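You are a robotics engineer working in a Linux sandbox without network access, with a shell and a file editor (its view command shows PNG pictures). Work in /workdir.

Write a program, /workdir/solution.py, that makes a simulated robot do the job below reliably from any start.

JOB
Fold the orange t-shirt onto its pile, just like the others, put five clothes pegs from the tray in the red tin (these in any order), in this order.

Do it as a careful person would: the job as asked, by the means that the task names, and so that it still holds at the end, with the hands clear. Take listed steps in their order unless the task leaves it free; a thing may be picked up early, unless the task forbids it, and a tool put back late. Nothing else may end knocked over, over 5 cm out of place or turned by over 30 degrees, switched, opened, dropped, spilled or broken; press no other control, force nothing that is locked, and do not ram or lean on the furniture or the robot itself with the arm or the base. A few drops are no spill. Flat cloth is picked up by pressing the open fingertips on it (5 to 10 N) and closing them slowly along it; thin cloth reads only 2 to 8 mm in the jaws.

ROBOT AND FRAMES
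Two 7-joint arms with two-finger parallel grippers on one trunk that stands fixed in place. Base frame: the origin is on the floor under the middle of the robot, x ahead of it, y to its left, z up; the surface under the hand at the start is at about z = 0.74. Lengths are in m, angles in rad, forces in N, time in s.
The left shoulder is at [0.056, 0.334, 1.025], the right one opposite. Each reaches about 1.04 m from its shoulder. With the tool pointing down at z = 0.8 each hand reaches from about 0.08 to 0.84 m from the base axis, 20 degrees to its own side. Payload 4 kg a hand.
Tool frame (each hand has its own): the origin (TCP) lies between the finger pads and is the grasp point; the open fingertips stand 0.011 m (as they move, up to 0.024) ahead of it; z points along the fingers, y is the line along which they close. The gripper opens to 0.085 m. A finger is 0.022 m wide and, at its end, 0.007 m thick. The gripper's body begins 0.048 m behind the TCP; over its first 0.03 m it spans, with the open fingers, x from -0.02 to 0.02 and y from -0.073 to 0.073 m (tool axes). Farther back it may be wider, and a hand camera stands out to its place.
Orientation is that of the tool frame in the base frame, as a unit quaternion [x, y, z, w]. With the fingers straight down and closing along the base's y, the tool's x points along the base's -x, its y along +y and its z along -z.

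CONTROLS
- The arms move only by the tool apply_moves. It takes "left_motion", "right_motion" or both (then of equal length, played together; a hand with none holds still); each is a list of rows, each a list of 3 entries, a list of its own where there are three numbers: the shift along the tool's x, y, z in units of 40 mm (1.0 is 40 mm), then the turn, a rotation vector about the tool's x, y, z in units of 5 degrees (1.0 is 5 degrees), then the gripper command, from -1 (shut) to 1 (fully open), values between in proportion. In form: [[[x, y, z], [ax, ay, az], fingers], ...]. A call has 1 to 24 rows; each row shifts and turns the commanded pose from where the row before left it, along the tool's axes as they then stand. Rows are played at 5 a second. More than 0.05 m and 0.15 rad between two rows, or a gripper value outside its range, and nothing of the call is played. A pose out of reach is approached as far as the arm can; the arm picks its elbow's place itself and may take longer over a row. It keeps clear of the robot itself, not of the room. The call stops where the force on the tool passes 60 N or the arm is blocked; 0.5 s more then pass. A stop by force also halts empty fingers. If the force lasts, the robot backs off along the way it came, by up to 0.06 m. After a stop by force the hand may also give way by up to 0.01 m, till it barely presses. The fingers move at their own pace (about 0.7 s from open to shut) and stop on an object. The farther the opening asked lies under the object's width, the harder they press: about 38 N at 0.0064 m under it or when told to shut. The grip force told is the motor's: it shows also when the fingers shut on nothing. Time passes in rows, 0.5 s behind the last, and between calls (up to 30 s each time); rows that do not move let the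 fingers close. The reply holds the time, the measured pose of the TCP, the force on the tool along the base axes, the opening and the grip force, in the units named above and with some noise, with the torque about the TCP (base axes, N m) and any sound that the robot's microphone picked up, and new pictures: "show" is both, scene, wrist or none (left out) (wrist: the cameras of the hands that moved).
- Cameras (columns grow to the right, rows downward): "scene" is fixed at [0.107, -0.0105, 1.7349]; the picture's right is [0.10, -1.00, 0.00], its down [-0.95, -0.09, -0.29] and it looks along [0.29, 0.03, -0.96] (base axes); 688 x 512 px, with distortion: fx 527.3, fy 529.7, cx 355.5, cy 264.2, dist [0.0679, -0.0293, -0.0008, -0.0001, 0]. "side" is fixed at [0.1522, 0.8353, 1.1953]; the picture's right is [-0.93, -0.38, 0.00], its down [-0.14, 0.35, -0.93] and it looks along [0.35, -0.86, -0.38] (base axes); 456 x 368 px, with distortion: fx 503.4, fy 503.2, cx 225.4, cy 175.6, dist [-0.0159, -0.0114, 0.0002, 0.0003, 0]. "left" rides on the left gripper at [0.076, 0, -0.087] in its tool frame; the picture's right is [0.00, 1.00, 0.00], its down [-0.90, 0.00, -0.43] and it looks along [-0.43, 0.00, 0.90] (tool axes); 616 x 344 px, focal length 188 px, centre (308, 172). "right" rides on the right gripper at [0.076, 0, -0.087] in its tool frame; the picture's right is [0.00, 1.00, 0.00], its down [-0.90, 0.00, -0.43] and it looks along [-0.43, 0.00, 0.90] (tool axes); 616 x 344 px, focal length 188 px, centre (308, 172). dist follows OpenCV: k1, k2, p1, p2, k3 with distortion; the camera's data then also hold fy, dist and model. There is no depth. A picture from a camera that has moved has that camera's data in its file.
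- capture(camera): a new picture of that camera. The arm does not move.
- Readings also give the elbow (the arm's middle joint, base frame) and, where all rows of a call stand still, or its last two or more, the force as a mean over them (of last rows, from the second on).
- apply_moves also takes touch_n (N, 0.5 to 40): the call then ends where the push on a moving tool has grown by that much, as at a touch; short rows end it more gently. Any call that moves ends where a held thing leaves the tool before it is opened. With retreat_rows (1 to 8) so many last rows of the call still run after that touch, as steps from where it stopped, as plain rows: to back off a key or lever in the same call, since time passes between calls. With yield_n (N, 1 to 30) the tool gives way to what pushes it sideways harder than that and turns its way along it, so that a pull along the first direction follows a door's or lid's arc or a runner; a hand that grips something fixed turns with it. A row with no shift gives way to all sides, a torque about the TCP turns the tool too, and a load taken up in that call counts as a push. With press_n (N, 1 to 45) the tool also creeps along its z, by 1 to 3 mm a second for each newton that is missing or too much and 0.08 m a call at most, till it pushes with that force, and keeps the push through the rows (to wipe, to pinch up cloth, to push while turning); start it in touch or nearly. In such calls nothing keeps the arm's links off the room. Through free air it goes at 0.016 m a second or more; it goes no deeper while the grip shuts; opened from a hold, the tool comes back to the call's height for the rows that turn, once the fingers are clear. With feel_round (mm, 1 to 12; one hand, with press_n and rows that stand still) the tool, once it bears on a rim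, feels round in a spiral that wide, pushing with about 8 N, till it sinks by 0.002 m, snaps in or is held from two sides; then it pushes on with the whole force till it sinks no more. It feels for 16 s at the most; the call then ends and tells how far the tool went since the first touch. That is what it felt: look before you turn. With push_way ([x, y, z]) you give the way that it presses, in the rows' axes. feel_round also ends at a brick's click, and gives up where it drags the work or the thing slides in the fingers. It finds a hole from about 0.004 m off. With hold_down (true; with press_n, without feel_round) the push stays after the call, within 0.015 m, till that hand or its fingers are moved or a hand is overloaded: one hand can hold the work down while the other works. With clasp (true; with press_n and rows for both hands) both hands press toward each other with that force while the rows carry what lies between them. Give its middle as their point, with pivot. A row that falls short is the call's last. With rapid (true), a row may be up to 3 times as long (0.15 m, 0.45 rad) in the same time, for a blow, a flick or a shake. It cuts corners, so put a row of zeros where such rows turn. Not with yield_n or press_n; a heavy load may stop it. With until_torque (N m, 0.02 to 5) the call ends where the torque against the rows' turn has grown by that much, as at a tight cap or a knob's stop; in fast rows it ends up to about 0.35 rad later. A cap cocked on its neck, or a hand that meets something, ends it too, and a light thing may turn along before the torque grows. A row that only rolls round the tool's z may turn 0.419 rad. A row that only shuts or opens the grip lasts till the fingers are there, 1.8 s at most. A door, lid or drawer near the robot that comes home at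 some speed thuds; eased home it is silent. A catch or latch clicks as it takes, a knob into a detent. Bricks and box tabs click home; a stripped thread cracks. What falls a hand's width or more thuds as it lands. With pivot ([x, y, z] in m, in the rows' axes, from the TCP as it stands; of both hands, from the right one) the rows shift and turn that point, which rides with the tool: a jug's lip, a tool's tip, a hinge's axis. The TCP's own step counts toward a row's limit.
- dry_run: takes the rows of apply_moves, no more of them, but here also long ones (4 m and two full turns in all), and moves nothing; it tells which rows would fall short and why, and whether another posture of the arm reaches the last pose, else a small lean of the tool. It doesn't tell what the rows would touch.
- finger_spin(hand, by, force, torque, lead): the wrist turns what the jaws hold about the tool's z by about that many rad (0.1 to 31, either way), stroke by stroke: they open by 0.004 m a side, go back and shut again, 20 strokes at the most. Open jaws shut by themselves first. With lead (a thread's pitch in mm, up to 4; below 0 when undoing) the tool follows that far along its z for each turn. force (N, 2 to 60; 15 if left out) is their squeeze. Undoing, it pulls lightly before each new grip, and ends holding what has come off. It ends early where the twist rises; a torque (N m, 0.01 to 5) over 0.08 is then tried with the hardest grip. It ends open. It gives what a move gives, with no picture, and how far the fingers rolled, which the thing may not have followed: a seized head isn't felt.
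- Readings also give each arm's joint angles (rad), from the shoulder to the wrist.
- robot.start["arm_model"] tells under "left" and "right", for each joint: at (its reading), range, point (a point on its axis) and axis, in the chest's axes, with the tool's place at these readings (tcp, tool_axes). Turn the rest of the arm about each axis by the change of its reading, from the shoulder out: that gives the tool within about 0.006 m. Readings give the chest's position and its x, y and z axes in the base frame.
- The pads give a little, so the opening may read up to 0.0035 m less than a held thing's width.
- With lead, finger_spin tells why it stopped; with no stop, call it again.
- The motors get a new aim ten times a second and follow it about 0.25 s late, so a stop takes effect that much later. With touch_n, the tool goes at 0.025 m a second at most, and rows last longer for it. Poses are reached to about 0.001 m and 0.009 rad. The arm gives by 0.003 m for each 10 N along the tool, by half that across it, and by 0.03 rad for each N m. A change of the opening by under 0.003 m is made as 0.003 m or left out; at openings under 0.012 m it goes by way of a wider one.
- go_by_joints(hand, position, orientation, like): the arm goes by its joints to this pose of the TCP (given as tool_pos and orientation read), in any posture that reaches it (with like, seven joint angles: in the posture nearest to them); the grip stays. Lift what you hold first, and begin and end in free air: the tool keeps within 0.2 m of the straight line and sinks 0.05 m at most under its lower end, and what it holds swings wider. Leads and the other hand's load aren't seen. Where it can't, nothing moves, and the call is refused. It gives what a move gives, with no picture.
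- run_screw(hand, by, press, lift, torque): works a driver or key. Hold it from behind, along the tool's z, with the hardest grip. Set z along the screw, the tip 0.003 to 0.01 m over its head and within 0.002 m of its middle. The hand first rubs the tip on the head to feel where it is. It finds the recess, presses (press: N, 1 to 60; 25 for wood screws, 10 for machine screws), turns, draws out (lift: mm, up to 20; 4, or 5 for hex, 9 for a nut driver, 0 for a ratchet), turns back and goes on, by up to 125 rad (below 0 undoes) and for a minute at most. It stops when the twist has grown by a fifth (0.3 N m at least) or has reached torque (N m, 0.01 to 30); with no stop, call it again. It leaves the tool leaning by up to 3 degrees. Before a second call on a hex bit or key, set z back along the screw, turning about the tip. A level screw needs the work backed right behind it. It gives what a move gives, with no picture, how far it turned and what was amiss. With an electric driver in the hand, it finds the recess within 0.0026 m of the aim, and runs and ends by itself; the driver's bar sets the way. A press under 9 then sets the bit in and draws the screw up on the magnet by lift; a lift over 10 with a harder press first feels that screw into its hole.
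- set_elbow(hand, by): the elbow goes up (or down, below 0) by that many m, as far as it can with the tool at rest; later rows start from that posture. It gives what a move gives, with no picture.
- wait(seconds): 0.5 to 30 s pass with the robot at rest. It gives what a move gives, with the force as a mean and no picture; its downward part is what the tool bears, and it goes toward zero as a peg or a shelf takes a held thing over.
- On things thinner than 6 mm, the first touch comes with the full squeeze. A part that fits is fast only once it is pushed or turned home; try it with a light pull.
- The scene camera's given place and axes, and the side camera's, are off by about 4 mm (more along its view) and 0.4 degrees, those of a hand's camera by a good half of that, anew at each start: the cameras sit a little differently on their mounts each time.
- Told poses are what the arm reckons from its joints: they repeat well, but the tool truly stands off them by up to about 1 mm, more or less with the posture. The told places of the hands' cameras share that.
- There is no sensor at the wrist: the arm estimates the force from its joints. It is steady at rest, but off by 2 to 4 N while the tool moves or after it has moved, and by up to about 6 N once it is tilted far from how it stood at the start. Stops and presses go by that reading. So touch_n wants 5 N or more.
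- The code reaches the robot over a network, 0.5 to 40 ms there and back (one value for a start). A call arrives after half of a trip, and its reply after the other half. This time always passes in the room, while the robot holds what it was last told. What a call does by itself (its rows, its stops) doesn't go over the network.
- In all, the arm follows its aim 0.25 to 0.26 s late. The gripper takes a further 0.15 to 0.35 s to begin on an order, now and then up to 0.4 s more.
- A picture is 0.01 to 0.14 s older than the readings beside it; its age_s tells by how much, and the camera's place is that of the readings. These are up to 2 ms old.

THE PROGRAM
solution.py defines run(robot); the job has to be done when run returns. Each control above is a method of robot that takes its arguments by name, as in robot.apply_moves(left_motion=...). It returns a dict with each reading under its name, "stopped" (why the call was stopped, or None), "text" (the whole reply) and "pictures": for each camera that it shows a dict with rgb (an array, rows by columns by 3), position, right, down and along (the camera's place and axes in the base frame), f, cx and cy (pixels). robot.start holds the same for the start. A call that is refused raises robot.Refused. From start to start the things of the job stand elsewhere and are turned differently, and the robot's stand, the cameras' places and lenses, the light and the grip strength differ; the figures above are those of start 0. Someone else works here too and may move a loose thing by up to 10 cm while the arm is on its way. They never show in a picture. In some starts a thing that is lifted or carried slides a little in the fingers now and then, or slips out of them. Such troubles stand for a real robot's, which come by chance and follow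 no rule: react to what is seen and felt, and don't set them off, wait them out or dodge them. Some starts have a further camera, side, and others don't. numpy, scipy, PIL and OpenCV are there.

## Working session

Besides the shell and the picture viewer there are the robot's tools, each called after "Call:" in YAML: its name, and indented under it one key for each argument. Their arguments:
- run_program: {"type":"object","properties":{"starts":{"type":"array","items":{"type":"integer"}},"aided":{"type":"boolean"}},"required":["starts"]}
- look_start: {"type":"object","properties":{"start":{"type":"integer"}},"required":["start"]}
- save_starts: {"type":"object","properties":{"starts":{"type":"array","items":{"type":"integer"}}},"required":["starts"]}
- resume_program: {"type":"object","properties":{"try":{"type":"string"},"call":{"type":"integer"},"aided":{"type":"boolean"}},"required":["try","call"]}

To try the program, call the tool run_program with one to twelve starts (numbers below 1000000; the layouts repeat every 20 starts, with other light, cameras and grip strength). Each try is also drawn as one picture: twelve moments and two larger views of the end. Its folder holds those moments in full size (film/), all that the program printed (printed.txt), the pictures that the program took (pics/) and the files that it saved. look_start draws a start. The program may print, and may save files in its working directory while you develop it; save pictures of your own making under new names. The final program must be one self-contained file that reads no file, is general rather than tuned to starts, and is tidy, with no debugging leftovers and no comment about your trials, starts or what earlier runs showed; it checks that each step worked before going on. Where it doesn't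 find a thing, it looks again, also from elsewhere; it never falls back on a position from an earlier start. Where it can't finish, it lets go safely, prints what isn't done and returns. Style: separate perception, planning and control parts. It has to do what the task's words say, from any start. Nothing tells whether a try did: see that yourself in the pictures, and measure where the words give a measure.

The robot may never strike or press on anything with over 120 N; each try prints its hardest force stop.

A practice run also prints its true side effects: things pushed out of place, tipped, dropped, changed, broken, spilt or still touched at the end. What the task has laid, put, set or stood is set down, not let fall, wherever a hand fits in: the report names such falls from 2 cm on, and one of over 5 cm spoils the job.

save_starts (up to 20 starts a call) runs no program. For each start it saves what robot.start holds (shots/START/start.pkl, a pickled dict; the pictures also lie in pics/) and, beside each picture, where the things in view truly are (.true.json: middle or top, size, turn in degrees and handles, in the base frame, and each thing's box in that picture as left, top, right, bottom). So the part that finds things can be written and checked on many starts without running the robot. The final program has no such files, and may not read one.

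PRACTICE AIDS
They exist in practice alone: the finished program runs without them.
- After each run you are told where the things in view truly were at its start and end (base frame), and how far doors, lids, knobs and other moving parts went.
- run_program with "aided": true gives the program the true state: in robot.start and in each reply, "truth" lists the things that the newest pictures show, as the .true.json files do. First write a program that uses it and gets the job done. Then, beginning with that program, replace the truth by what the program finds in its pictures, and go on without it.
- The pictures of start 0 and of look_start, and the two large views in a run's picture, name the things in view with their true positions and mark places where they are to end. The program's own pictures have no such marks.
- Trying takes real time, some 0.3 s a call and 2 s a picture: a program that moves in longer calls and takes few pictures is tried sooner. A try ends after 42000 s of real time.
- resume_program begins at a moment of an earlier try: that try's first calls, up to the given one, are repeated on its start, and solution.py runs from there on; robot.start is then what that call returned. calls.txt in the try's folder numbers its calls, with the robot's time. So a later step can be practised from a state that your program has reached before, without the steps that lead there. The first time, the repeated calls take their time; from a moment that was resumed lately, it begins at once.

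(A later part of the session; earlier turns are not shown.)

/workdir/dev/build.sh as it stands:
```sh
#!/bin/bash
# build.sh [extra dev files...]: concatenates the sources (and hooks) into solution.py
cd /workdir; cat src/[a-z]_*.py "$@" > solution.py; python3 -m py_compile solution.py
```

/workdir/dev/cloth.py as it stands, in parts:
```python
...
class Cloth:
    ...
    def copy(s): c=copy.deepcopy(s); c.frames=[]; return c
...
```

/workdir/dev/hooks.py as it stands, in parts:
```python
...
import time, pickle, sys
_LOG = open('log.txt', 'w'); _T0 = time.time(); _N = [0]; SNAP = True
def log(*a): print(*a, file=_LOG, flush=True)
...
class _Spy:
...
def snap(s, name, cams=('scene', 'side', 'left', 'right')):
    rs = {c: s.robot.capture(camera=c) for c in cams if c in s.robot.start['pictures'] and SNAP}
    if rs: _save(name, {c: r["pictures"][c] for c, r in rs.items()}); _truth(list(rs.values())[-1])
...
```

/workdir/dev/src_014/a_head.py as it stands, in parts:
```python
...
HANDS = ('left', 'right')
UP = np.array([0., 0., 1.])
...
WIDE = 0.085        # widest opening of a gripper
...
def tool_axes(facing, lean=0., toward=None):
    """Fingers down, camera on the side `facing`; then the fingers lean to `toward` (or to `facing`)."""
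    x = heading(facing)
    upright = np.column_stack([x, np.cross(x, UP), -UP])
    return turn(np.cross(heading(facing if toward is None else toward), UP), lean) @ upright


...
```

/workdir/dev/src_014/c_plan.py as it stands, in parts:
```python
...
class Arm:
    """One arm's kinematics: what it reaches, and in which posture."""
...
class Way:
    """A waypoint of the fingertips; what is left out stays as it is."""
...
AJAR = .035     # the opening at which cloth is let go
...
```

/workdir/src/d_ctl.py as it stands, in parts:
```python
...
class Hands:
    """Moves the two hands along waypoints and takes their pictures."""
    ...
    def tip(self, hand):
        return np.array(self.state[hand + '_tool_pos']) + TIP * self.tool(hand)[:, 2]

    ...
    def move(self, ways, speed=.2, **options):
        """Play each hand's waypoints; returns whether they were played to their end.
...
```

View /tmp/a.jpg

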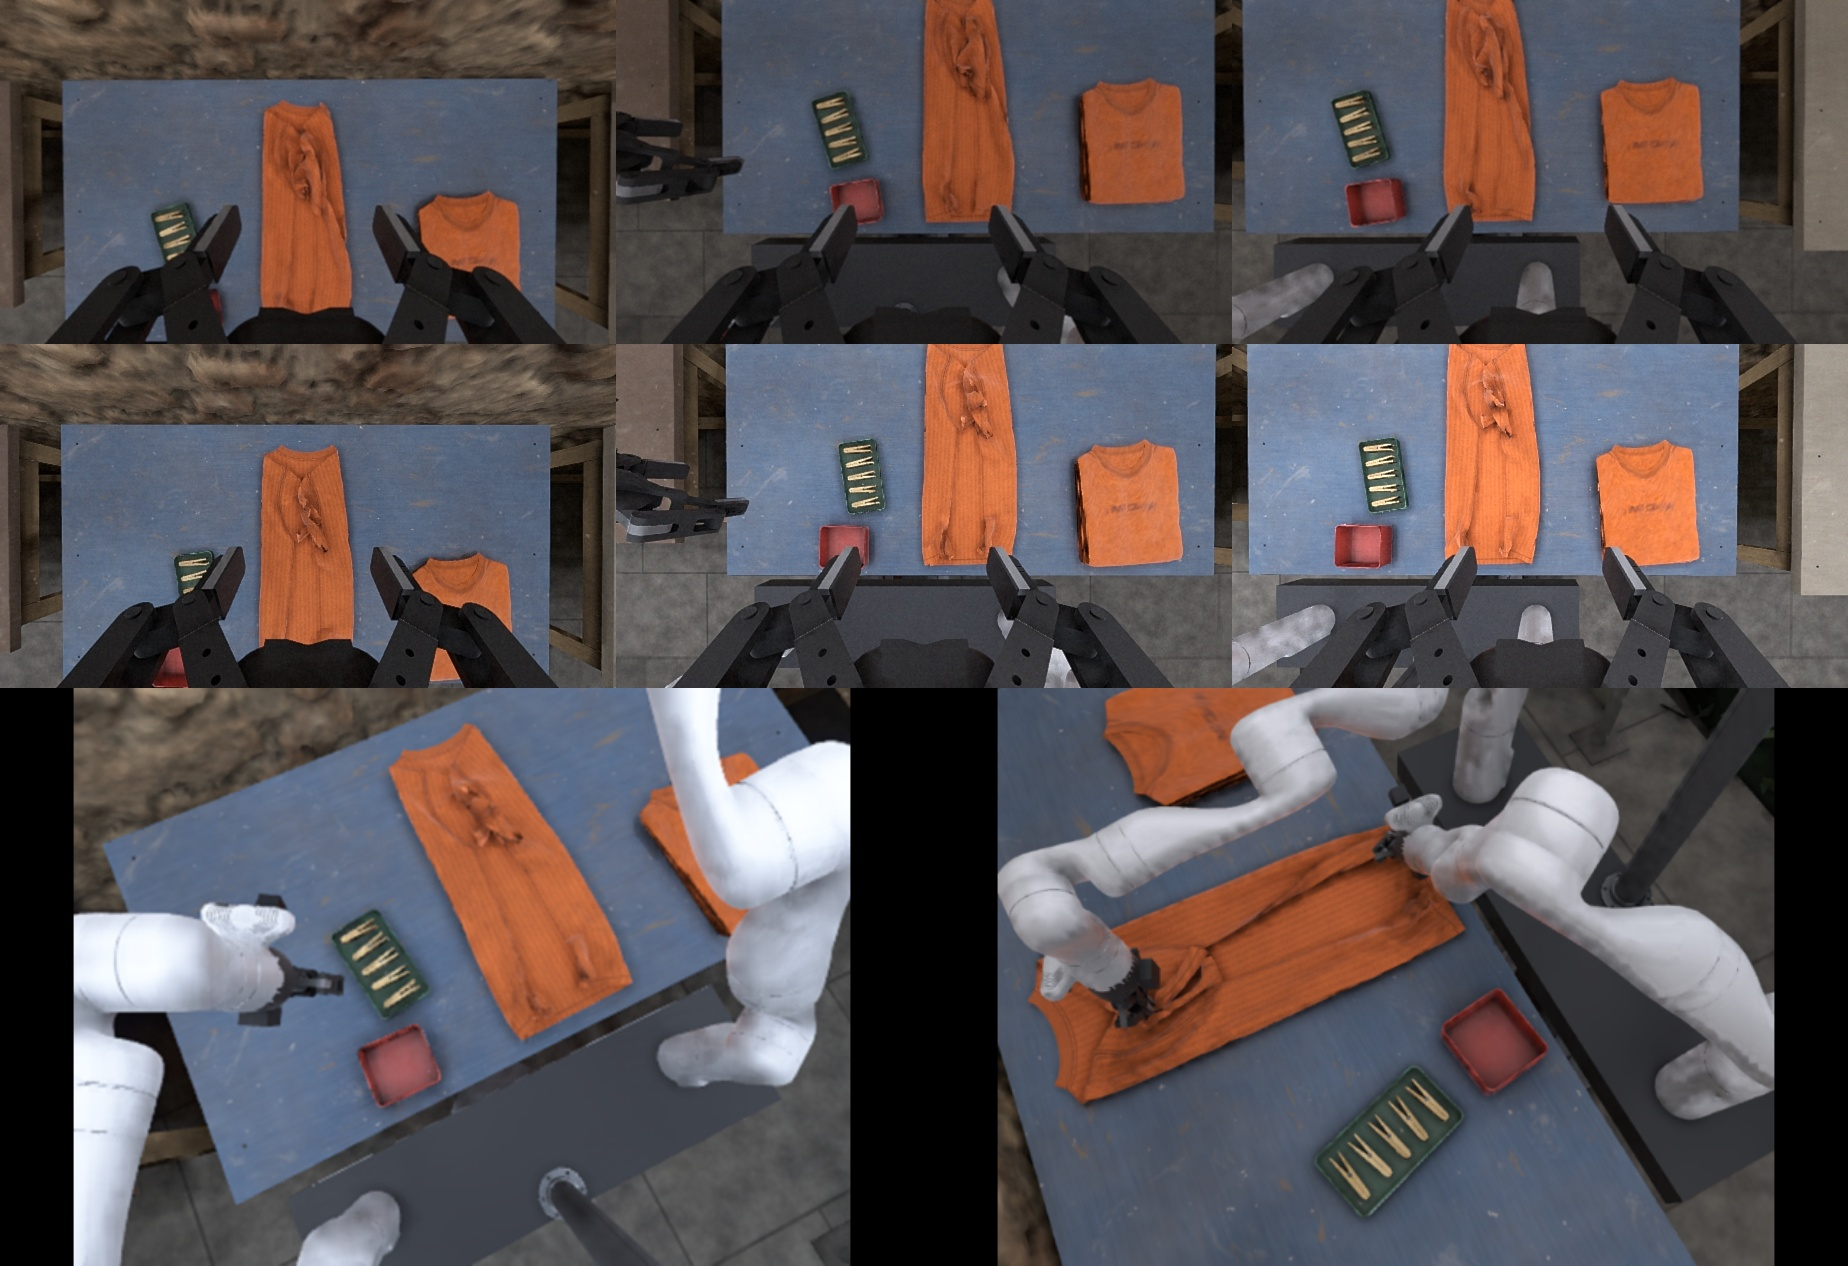

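```bash
cd /workdir; grep -l "arm_model" dev/*.py; cat dev/h2.py | head -40; ls shots | tr '\n' ' '; cat dev/pegs.py; cat runs/015_start65/calls.txt | sed -n 46,58p
```

```text
dev/ctl.py
dev/kin.py
import sys,os; sys.path.insert(0,'/workdir'); sys.path.insert(0,'/workdir/dev'); os.chdir('/tmp')
from solution import *
import pickle,json,glob,time
for n in range(20):
    p=pickle.load(open(f'/workdir/shots/{n}/start.pkl','rb'))['pictures']['left']
    T=json.load(open(glob.glob(f'/workdir/shots/{n}/pics/*left.true.json')[0]))['things']; t0=time.time(); s=''
    for name,ev,kind in(('clothes peg',peg_evidence,PEG),('red tin',tin_evidence,TIN)):
        F=find_boxes(p,ev(p),kind,(.5,.2),.35,.4); G=[t for t in T if t['name']==name]; s+=' | %d/%d'%(len(F),len(G))
        for f in F:
            t=min(G,key=lambda t:np.linalg.norm(f.origin[:2]-t['centre'][:2]),default=None)
            if t: s+=' (%.0f %.0f %.0f)'%(*(1e3*(f.origin[:2]-t['centre'][:2])),wrap(f.yaw-t['yaw'],180))
    print(n,s,'%.1fs'%(time.time()-t0))
0 1 10 11 12 13 14 15 16 17 18 19 2 3 4 5 6 60 61 62 63 65 68 69 7 70 74 76 77 78 8 9 def _skip(s):
    s.hands.untwist('left', PARK); s.hands.untwist('right', plan_view(s.arms['right'], (.4, -.7), 1.15))
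ShirtJob.run = _skip
46 78.7 s capture
47 78.8 s capture
48 82.5 s apply_moves
49 82.5 s capture
50 82.6 s capture
51 82.6 s capture
52 82.7 s capture
53 84.8 s apply_moves
54 86.7 s apply_moves
55 89.8 s apply_moves
56 89.8 s capture
57 92.3 s apply_moves
58 92.4 s capture
```

```bash
cd /workdir; cat > dev/res.py <<'E'
import pickle
def resumed(robot, n, opening):
    h = Hands.__new__(Hands); h.robot, h.state = robot, robot.start
    st = pickle.load(open('/workdir/shots/%d/start.pkl' % n, 'rb'))
    h.arms = {k: Arm(st, k) for k in HANDS}; h.opening = {k: opening for k in HANDS}
    return h
E
cat > dev/k1.py <<'E'
def run(robot):
    h = resumed(_Spy(robot), 60, AJAR)
    snap(h, 's', ('scene', 'side', 'right'))
    for k in range(4):
        h.move({k: [Way(h.tip(k) + UP * .03)] for k in HANDS}); snap(h, 's', ('scene', 'side', 'right'))
E
dev/build.sh dev/hooks.py dev/res.py dev/k1.py; python3 -c "
import pickle; print(pickle.load(open('/workdir/shots/60/start.pkl','rb'))['pictures'].keys(), pickle.load(open('/workdir/shots/65/start.pkl','rb'))['pictures'].keys())"
```

```text
dict_keys(['scene', 'right', 'left', 'side']) dict_keys(['scene', 'right', 'left', 'side'])
```

Call:
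resume_program:
  try: "015_start60"
  call: 53
  aided: true

```text
start 60: the program ran to its end; ended at 92 s after 4 calls; force stops 0; side effects: site tee is still touched; picture: runs/016_start60/film.png
truly, at the start (base frame, m): orange t-shirt middle [0.6, -0.2, 0.742], its own corners (two of the hem, then the upper outer ends) [[0.233, -0.449, 0.742], [0.233, 0.049, 0.742], [0.782, 0.162, 0.741], [0.782, -0.562, 0.741]], the middle of its top edge [0.913, -0.2, 0.742], 100% lying open; clothes peg middle [0.431, 0.166, 0.752], turned -70.0 degrees; peg tin top [0.295, 0.132, 0.744], turned -82.0 degrees; clothes peg middle [0.545, 0.201, 0.752], turned -68.0 degrees; clothes peg middle [0.584, 0.213, 0.752], turned -76.0 degrees; clothes peg middle [0.469, 0.178, 0.752], turned -77.0 degrees; clothes peg middle [0.507, 0.19, 0.752], turned -71.0 degrees; tray middle [0.507, 0.19, 0.748], turned -73.0 degrees; red tin middle [0.295, 0.132, 0.762], turned -82.0 degrees
truly, at the end (base frame, m): orange t-shirt middle [0.598, -0.193, 0.755], its own corners (two of the hem, then the upper outer ends) [[0.257, -0.259, 0.772], [0.256, -0.154, 0.761], [0.751, -0.219, 0.763], [0.785, -0.145, 0.871]], the middle of its top edge [0.911, -0.199, 0.742], 51% lying open; clothes peg middle [0.431, 0.166, 0.752], turned -70.0 degrees; peg tin top [0.295, 0.132, 0.744], turned -82.0 degrees; clothes peg middle [0.545, 0.201, 0.752], turned -68.0 degrees; clothes peg middle [0.584, 0.213, 0.752], turned -76.0 degrees; clothes peg middle [0.469, 0.178, 0.752], turned -77.0 degrees; clothes peg middle [0.507, 0.19, 0.752], turned -71.0 degrees; red tin middle [0.295, 0.132, 0.762], turned -82.0 degrees; tray middle [0.507, 0.19, 0.748], turned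 -73.0 degrees
```

```bash
cd /workdir; cat > dev/seq.py <<'E'
# seq.py RUNDIR cam[,cam] : all snaps of a run as a sheet
import pickle,cv2,numpy as np,glob,sys
cams=sys.argv[2].split(','); rows=[]
for cam in cams:
    ims=[]
    for f in sorted(glob.glob(sys.argv[1]+'/snap_*.pkl')):
        d=pickle.load(open(f,'rb'))
        if cam not in d: continue
        p=d[cam]; im=p['rgb'][...,::-1]
        if cam in('left','right'): im=im[60:300,188:428]
        else:
            c=np.array(eval(sys.argv[3]) if len(sys.argv)>3 else (.76,-.14,.8)); r=c-np.array(p['position']); z=r@p['along']
            x,y=p['f']*(r@p['right'])/z+p['cx'],p['f']*(r@p['down'])/z+p['cy']; s=int(p['f']*.3/z)
            im=cv2.getRectSubPix(np.ascontiguousarray(im),(s,s),(float(x),float(y)))
        ims.append(cv2.resize(im,(340,340),interpolation=cv2.INTER_CUBIC))
    ims+=[ims[0]*0]*(-len(ims)%5)
    rows+=[np.hstack(ims[i:i+5]) for i in range(0,len(ims),5)]
cv2.imwrite('/tmp/a.jpg',np.vstack(rows))
E
python3 dev/seq.py runs/016_start60 right,side,scene
```

```text
Traceback (most recent call last):
  File "/workdir/dev/seq.py", line 16, in <module>
    ims+=[ims[0]*0]*(-len(ims)%5)
          ~~~^^^
IndexError: list index out of range
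```

View /tmp/a.jpg

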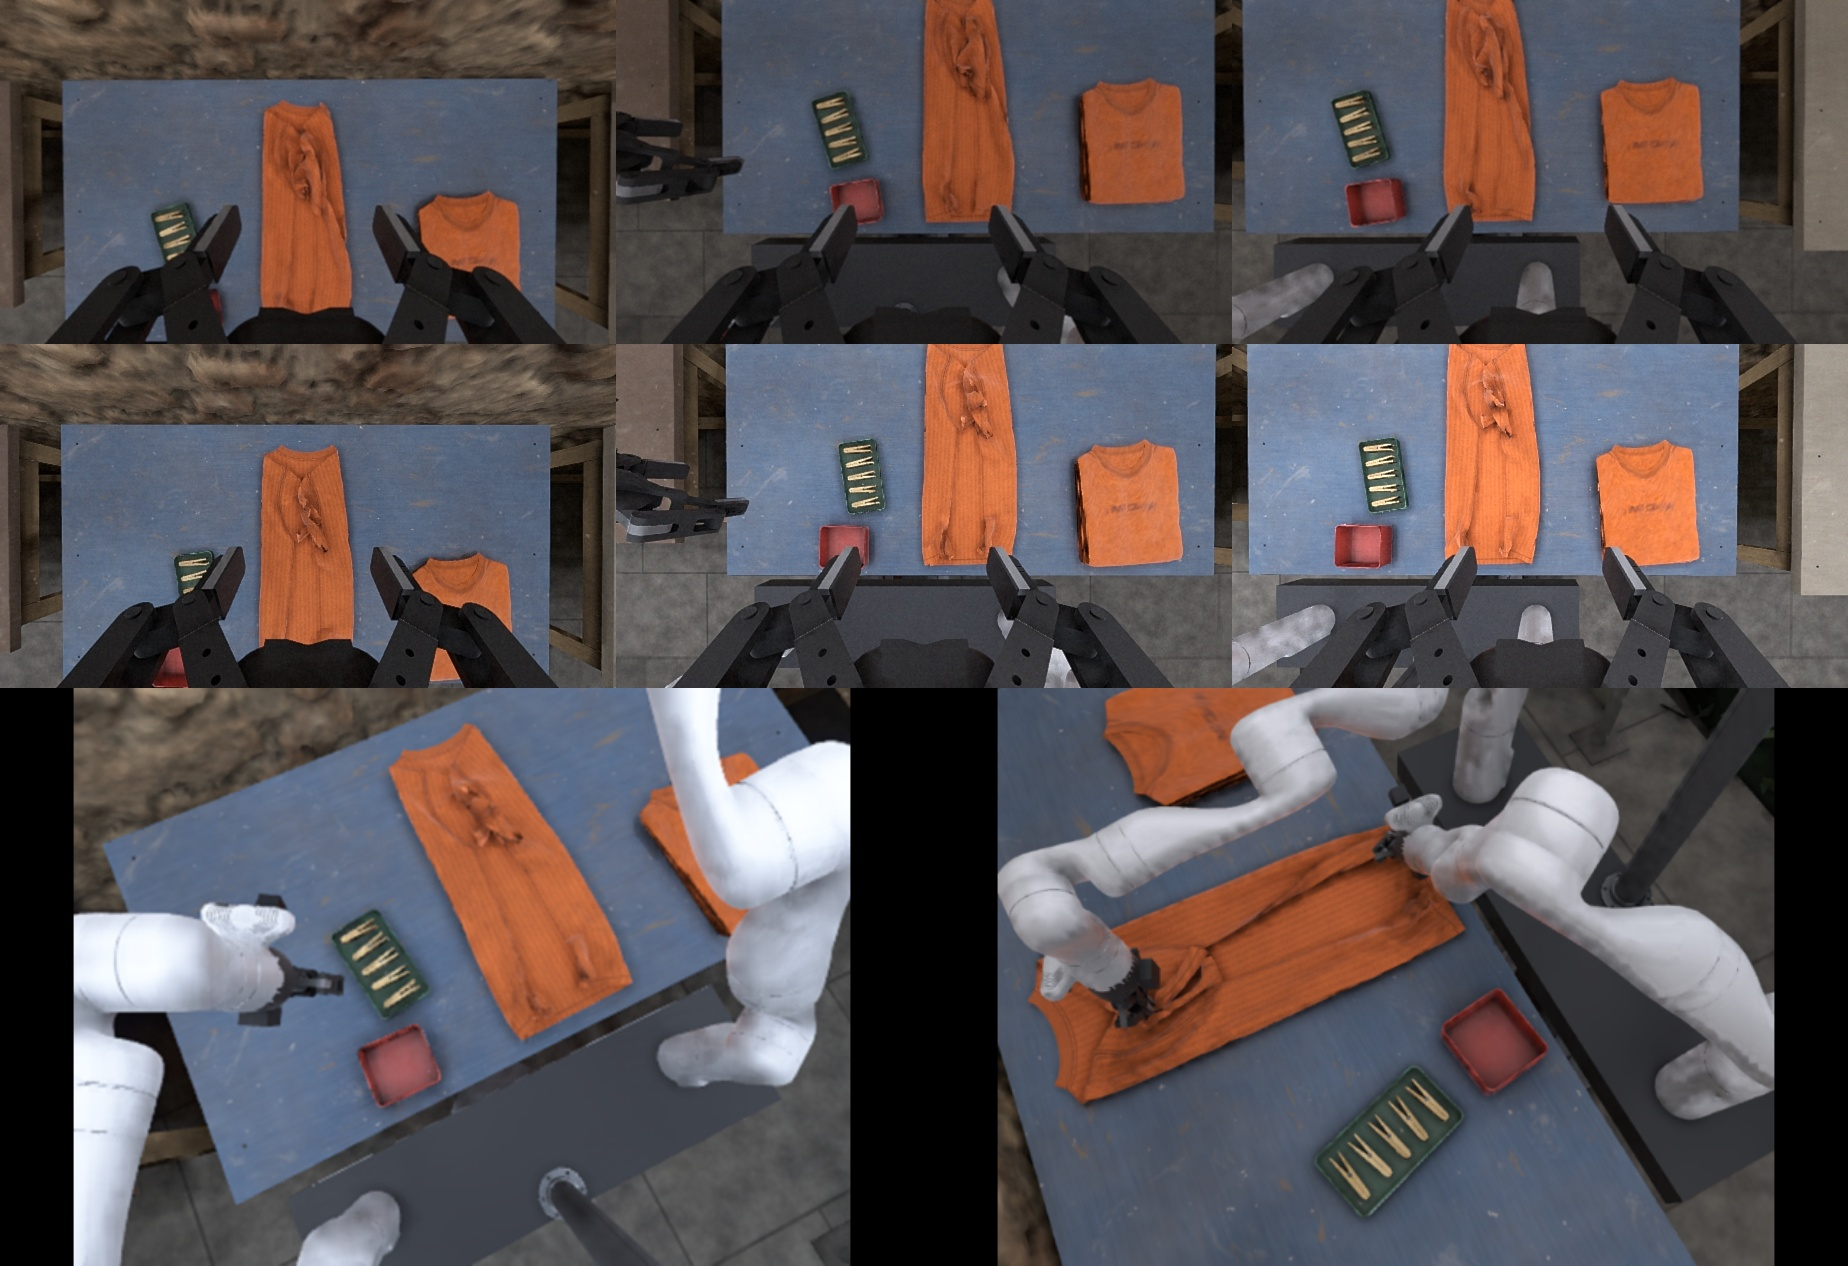

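```bash
cd /workdir; ls runs/016_start60 runs/016_start60/film; cat runs/016_start60/log.txt | cut -c1-250
```

```text
runs/016_start60:
calls.txt
film
film.png
log.txt
printed.txt
solution.py

runs/016_start60/film:
00_0s.png
01_9s.png
02_22s.png
03_29s.png
04_34s.png
05_46s.png
06_51s.png
07_63s.png
08_70s.png
09_79s.png
10_91s.png
11_92s.png
run          t=88.9 real=1022 | l [0.264, -0.23, 0.789] F=[3.3, 0.5, 1.8] w=0.0352 g=0 q=[0.6, 0.9, -0.5, 2.1, 0.3, -0.4, 0.4] | r [0.762, -0.12, 0.794] F=[-0.5, 0.6, -1.0] w=0.0352 g=0 q=[0.4, 1.2, 0.6, 0.5, -0.6, 1.4, -0.5]
run          t=90.4 real=1054 | l [0.263, -0.23, 0.819] F=[1.2, 0.5, 1.5] w=0.0352 g=0 q=[0.6, 0.8, -0.6, 2.1, 0.3, -0.3, 0.4] | r [0.762, -0.119, 0.824] F=[0.3, 0.0, 0.1] w=0.0352 g=1 q=[0.4, 1.2, 0.6, 0.4, -0.5, 1.5, -0.5]
run          t=91.1 real=1070 | l [0.264, -0.23, 0.85] F=[1.9, 1.5, 0.8] w=0.0352 g=0 q=[0.6, 0.7, -0.6, 2.0, 0.3, -0.2, 0.3] | r [0.762, -0.119, 0.854] F=[-0.1, 0.1, -1.1] w=0.0352 g=0 q=[0.4, 1.2, 0.6, 0.3, -0.5, 1.6, -0.6]
run          t=92.1 real=1094 | l [0.264, -0.23, 0.879] F=[1.3, 2.5, 1.4] w=0.0352 g=0 q=[0.5, 0.7, -0.7, 2.0, 0.3, -0.1, 0.3] | r [0.762, -0.119, 0.884] F=[-0.5, -0.3, 0.1] w=0.0352 g=0 q=[0.3, 1.3, 0.6, 0.1, -0.5, 1.7, -0.6]
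```

View /workdir/runs/016_start60/film.png

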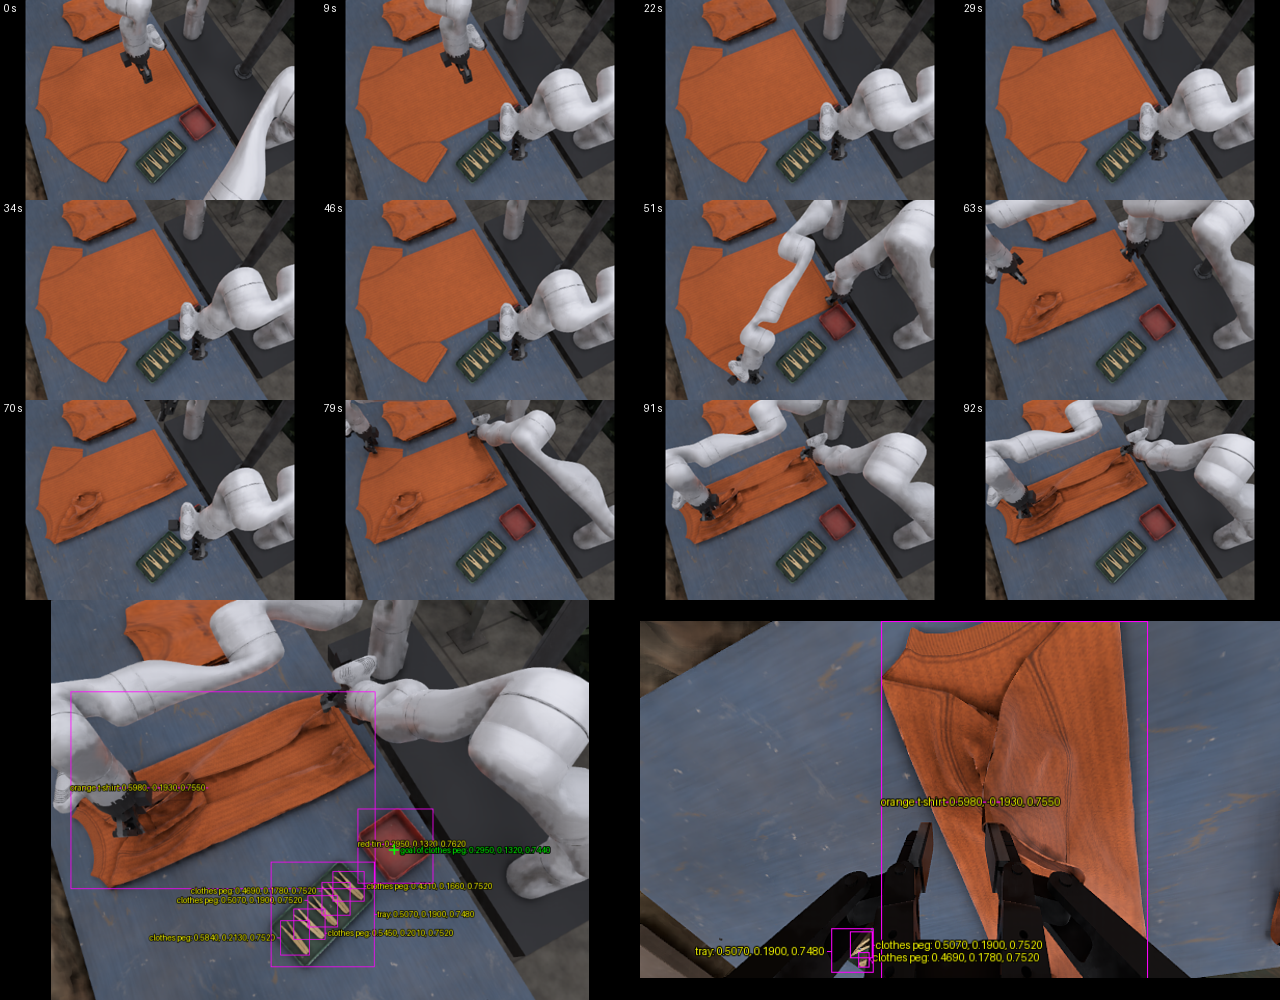

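```bash
cd /workdir; sed -i "s/rs = {c: s.robot.capture(camera=c) for c in cams if c in s.robot.start\['pictures'\] and SNAP}/rs = {c: s.robot.capture(camera=c) for c in cams if (c != 'side' or c in s.robot.start.get('pictures', {}) or SIDE) and SNAP}/; s/_N = \[0\]; SNAP = True/_N = [0]; SNAP = True; SIDE = False/" dev/hooks.py; cat > dev/k1.py <<'E'
SIDE = True
def run(robot):
    h = resumed(_Spy(robot), 60, AJAR)
    snap(h, 's', ('scene', 'side', 'right'))
    for k in range(4):
        h.move({k: [Way(h.tip(k) + UP * .025)] for k in HANDS}); snap(h, 's', ('scene', 'side', 'right'))
    h.move({'left': [Way(h.tip('left') + UP * .1)]})
    for tip, lean in (((.56, -.03, .83), 75), ((.62, -.02, .81), 80)):
        h.move({'left': [Way(np.array(tip), tool_axes(-25, lean), WIDE)]}); snap(h, 'l', ('left',))
E
dev/build.sh dev/hooks.py dev/res.py dev/k1.py
```

```text
(no output)
```

Call:
resume_program:
  try: "015_start60"
  call: 53
  aided: true

```text
start 60: the program ran to its end; ended at 99 s after 24 calls; force stops 0; side effects: site tee is still touched; picture: runs/017_start60/film.png
truly, at the start (base frame, m): orange t-shirt middle [0.6, -0.2, 0.742], its own corners (two of the hem, then the upper outer ends) [[0.233, -0.449, 0.742], [0.233, 0.049, 0.742], [0.782, 0.162, 0.741], [0.782, -0.562, 0.741]], the middle of its top edge [0.913, -0.2, 0.742], 100% lying open; clothes peg middle [0.431, 0.166, 0.752], turned -70.0 degrees; peg tin top [0.295, 0.132, 0.744], turned -82.0 degrees; clothes peg middle [0.545, 0.201, 0.752], turned -68.0 degrees; clothes peg middle [0.584, 0.213, 0.752], turned -76.0 degrees; clothes peg middle [0.469, 0.178, 0.752], turned -77.0 degrees; clothes peg middle [0.507, 0.19, 0.752], turned -71.0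 degrees; tray middle [0.507, 0.19, 0.748], turned -73.0 degrees; red tin middle [0.295, 0.132, 0.762], turned -82.0 degrees
truly, at the end (base frame, m): orange t-shirt middle [0.598, -0.193, 0.753], its own corners (two of the hem, then the upper outer ends) [[0.258, -0.258, 0.773], [0.256, -0.154, 0.761], [0.751, -0.216, 0.763], [0.783, -0.142, 0.857]], the middle of its top edge [0.911, -0.199, 0.742], 51% lying open; clothes peg middle [0.431, 0.166, 0.752], turned -70.0 degrees; clothes peg middle [0.545, 0.201, 0.752], turned -68.0 degrees; clothes peg middle [0.584, 0.213, 0.752], turned -76.0 degrees; clothes peg middle [0.469, 0.178, 0.752], turned -77.0 degrees; clothes peg middle [0.507, 0.19, 0.752], turned -71.0 degrees; tray middle [0.507, 0.19, 0.748], turned -73.0 degrees; red tin middle [0.295, 0.132, 0.762], turned -82.0 degrees
```

```bash
cd /workdir; python3 dev/seq.py runs/017_start60 right,side,scene,left; grep truth runs/017_start60/log.txt
```

```text
   truth [[0.259, -0.262, 0.771], [0.256, -0.154, 0.761], [0.755, -0.225, 0.761], [0.783, -0.136, 0.763]] [0.911, -0.199, 0.742] 0.781 0.54
   truth [[0.259, -0.262, 0.772], [0.256, -0.154, 0.761], [0.755, -0.225, 0.761], [0.783, -0.139, 0.782]] [0.911, -0.199, 0.742] 0.804 0.54
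   truth [[0.259, -0.261, 0.772], [0.256, -0.154, 0.761], [0.755, -0.224, 0.763], [0.783, -0.142, 0.807]] [0.911, -0.199, 0.742] 0.829 0.54
   truth [[0.259, -0.259, 0.772], [0.255, -0.154, 0.761], [0.752, -0.221, 0.764], [0.783, -0.143, 0.832]] [0.911, -0.199, 0.742] 0.854 0.52
   truth [[0.258, -0.259, 0.772], [0.256, -0.154, 0.761], [0.751, -0.216, 0.763], [0.783, -0.142, 0.857]] [0.911, -0.199, 0.742] 0.879 0.51
   truth [[0.258, -0.258, 0.773], [0.256, -0.154, 0.761], [0.751, -0.216, 0.763], [0.783, -0.142, 0.857]] [0.911, -0.199, 0.742] 0.878 0.51
   truth [[0.258, -0.258, 0.773], [0.256, -0.154, 0.761], [0.751, -0.216, 0.763], [0.783, -0.142, 0.857]] [0.911, -0.199, 0.742] 0.878 0.51
```

View /tmp/a.jpg

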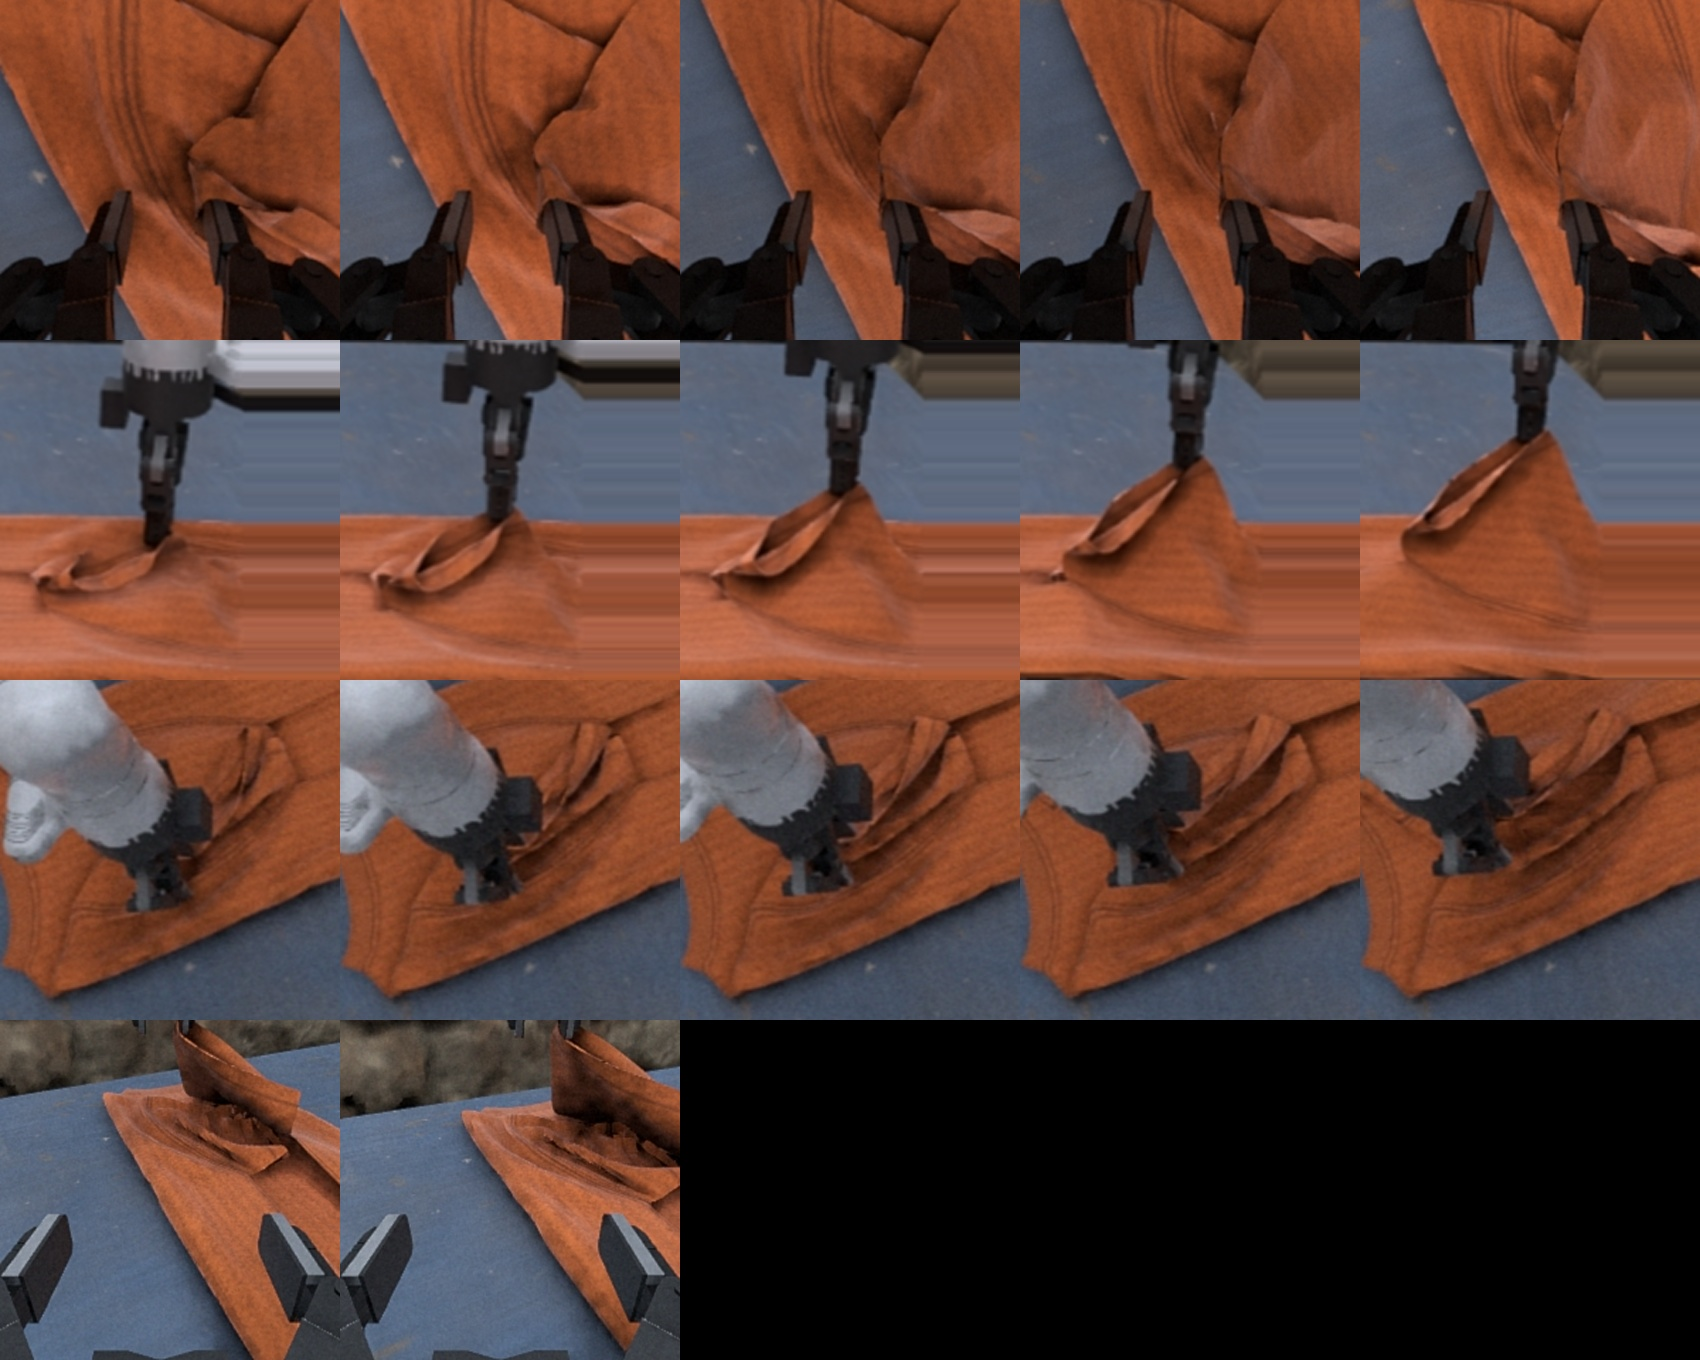

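```bash
cd /workdir; cat > /tmp/v.py <<'E'
import pickle,cv2,numpy as np,sys,glob
ims=[]
for n in (60,65,61,62,63,68,69,70,74,76,77,78):
    r='runs/015_start%s/'%n
    f=sorted(glob.glob(r+'snap_*_down.pkl'))[1]; g=sorted(glob.glob(r+'snap_*_pinch.pkl'))[1]
    d=pickle.load(open(f,'rb')); p=pickle.load(open(g,'rb'))
    c=lambda q:cv2.resize(q['rgb'][140:270,238:378,::-1],(280,260),interpolation=cv2.INTER_CUBIC)
    im=np.hstack([c(p['right']),c(d['right'])]); im=(255*(im/255.)**.7).astype('u1').copy(); cv2.putText(im,str(n),(5,20),0,.7,(0,255,255),2); ims.append(im)
cv2.imwrite('/tmp/a.jpg',np.vstack([np.hstack(ims[i:i+3]) for i in range(0,12,3)]))
E
python3 /tmp/v.py
```

```text
(no output)
```

View /tmp/a.jpg

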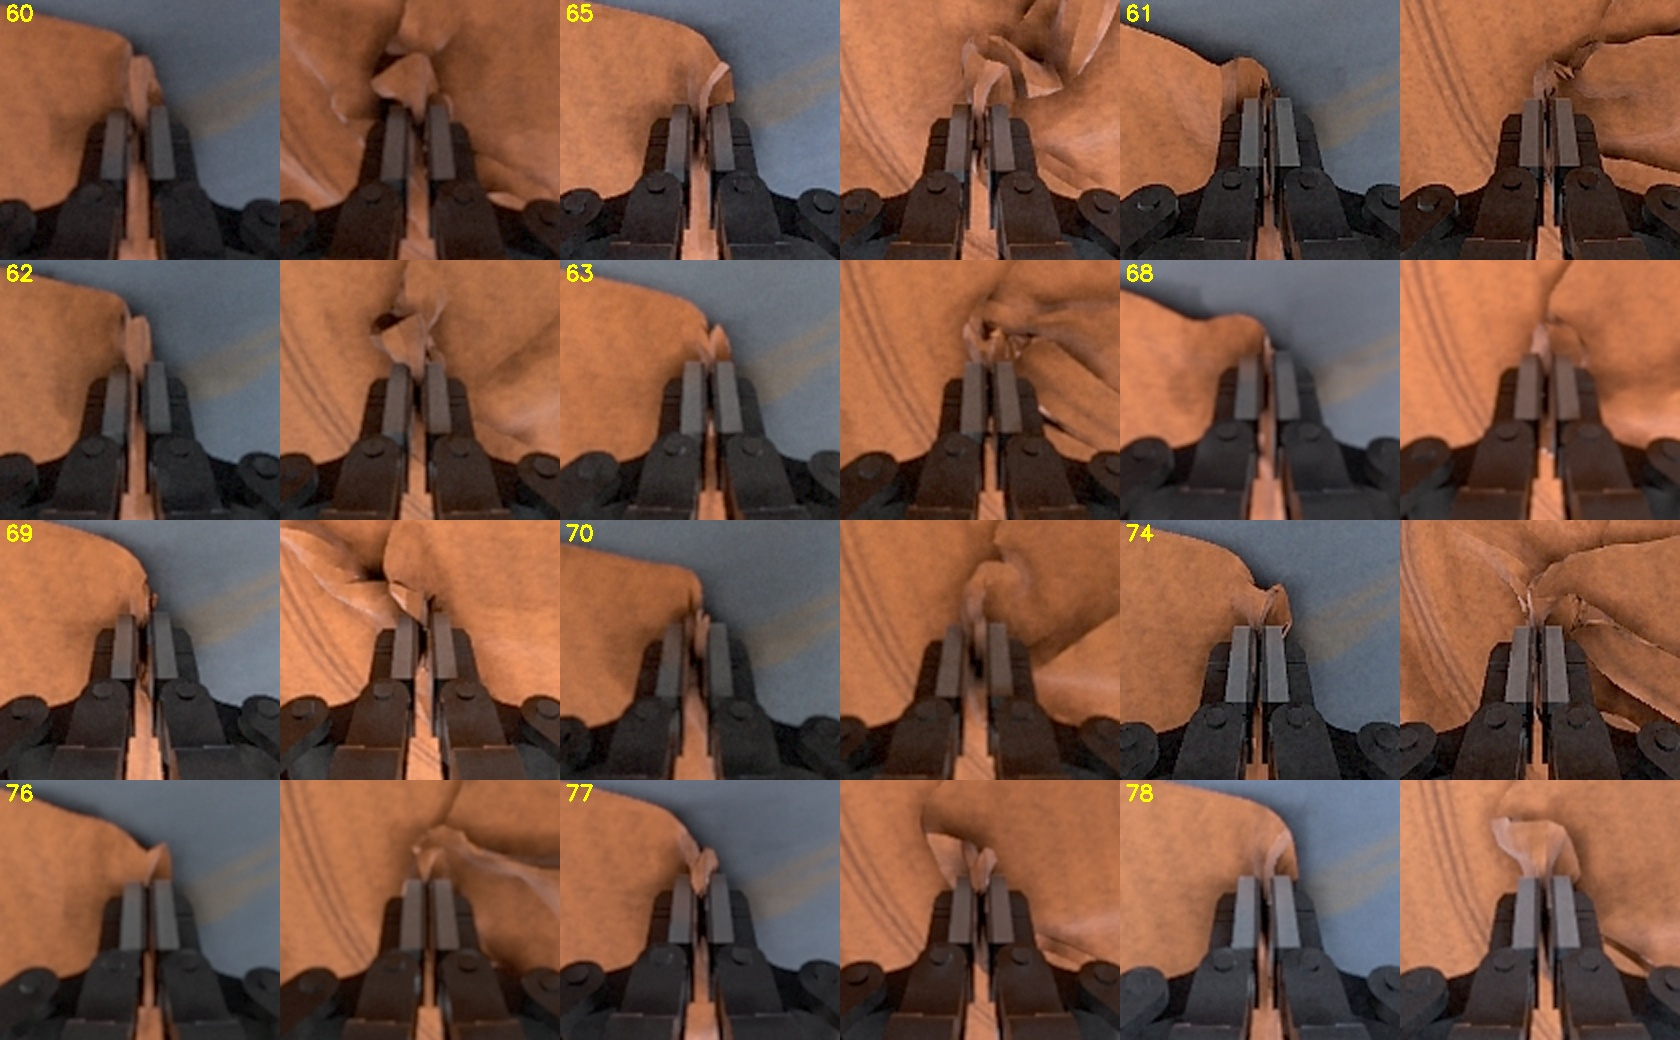

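```bash
cd /workdir; cat > dev/k1.py <<'E'
SIDE = True
def run(robot):
    h = resumed(_Spy(robot), 60, 0.)
    snap(h, 's', ('side', 'right'))
    h.move({k: [Way(opening=AJAR), Way(), Way(), Way()] for k in HANDS}); snap(h, 's', ('side', 'right'))
    for k in range(3):
        h.move({k: [Way(h.tip(k) + UP * .025)] for k in HANDS}); snap(h, 's', ('side', 'right'))
E
dev/build.sh dev/hooks.py dev/res.py dev/k1.py
```

```text
(no output)
```

Call:
resume_program:
  try: "015_start60"
  call: 52
  aided: true

```text
start 60: the program ran to its end; ended at 91 s after 14 calls; force stops 0; side effects: none; picture: runs/018_start60/film.png
truly, at the start (base frame, m): orange t-shirt middle [0.6, -0.2, 0.742], its own corners (two of the hem, then the upper outer ends) [[0.233, -0.449, 0.742], [0.233, 0.049, 0.742], [0.782, 0.162, 0.741], [0.782, -0.562, 0.741]], the middle of its top edge [0.913, -0.2, 0.742], 100% lying open; clothes peg middle [0.431, 0.166, 0.752], turned -70.0 degrees; peg tin top [0.295, 0.132, 0.744], turned -82.0 degrees; clothes peg middle [0.545, 0.201, 0.752], turned -68.0 degrees; clothes peg middle [0.584, 0.213, 0.752], turned -76.0 degrees; clothes peg middle [0.469, 0.178, 0.752], turned -77.0 degrees; clothes peg middle [0.507, 0.19, 0.752], turned -71.0 degrees; tray middle [0.507, 0.19, 0.748], turned -73.0 degrees; red tin middle [0.295, 0.132, 0.762], turned -82.0 degrees
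truly, at the end (base frame, m): orange t-shirt middle [0.598, -0.2, 0.748], its own corners (two of the hem, then the upper outer ends) [[0.265, -0.304, 0.76], [0.256, -0.154, 0.761], [0.755, -0.225, 0.761], [0.786, -0.163, 0.776]], the middle of its top edge [0.911, -0.199, 0.742], 54% lying open; clothes peg middle [0.431, 0.166, 0.752], turned -70.0 degrees; peg tin top [0.295, 0.132, 0.744], turned -82.0 degrees; clothes peg middle [0.545, 0.201, 0.752], turned -68.0 degrees; clothes peg middle [0.584, 0.213, 0.752], turned -76.0 degrees; clothes peg middle [0.469, 0.178, 0.752], turned -77.0 degrees; clothes peg middle [0.507, 0.19, 0.752], turned -71.0 degrees; red tin middle [0.295, 0.132, 0.762], turned -82.0 degrees
```

```bash
cd /workdir; python3 dev/seq.py runs/018_start60 right,side "(.74,-.17,.79)"; grep truth runs/018_start60/log.txt
```

```text
   truth [[0.264, -0.303, 0.754], [0.255, -0.154, 0.761], [0.755, -0.223, 0.76], [0.79, -0.173, 0.77]] [0.911, -0.199, 0.742] 0.777 0.54
   truth [[0.266, -0.305, 0.76], [0.256, -0.154, 0.761], [0.755, -0.225, 0.761], [0.787, -0.165, 0.776]] [0.911, -0.199, 0.742] 0.779 0.54
   truth [[0.265, -0.304, 0.76], [0.256, -0.154, 0.761], [0.755, -0.225, 0.761], [0.786, -0.163, 0.776]] [0.911, -0.199, 0.742] 0.779 0.54
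   truth [[0.265, -0.304, 0.76], [0.256, -0.154, 0.761], [0.755, -0.225, 0.761], [0.786, -0.163, 0.776]] [0.911, -0.199, 0.742] 0.779 0.54
   truth [[0.265, -0.304, 0.76], [0.256, -0.154, 0.761], [0.755, -0.225, 0.761], [0.786, -0.163, 0.776]] [0.911, -0.199, 0.742] 0.779 0.54
```

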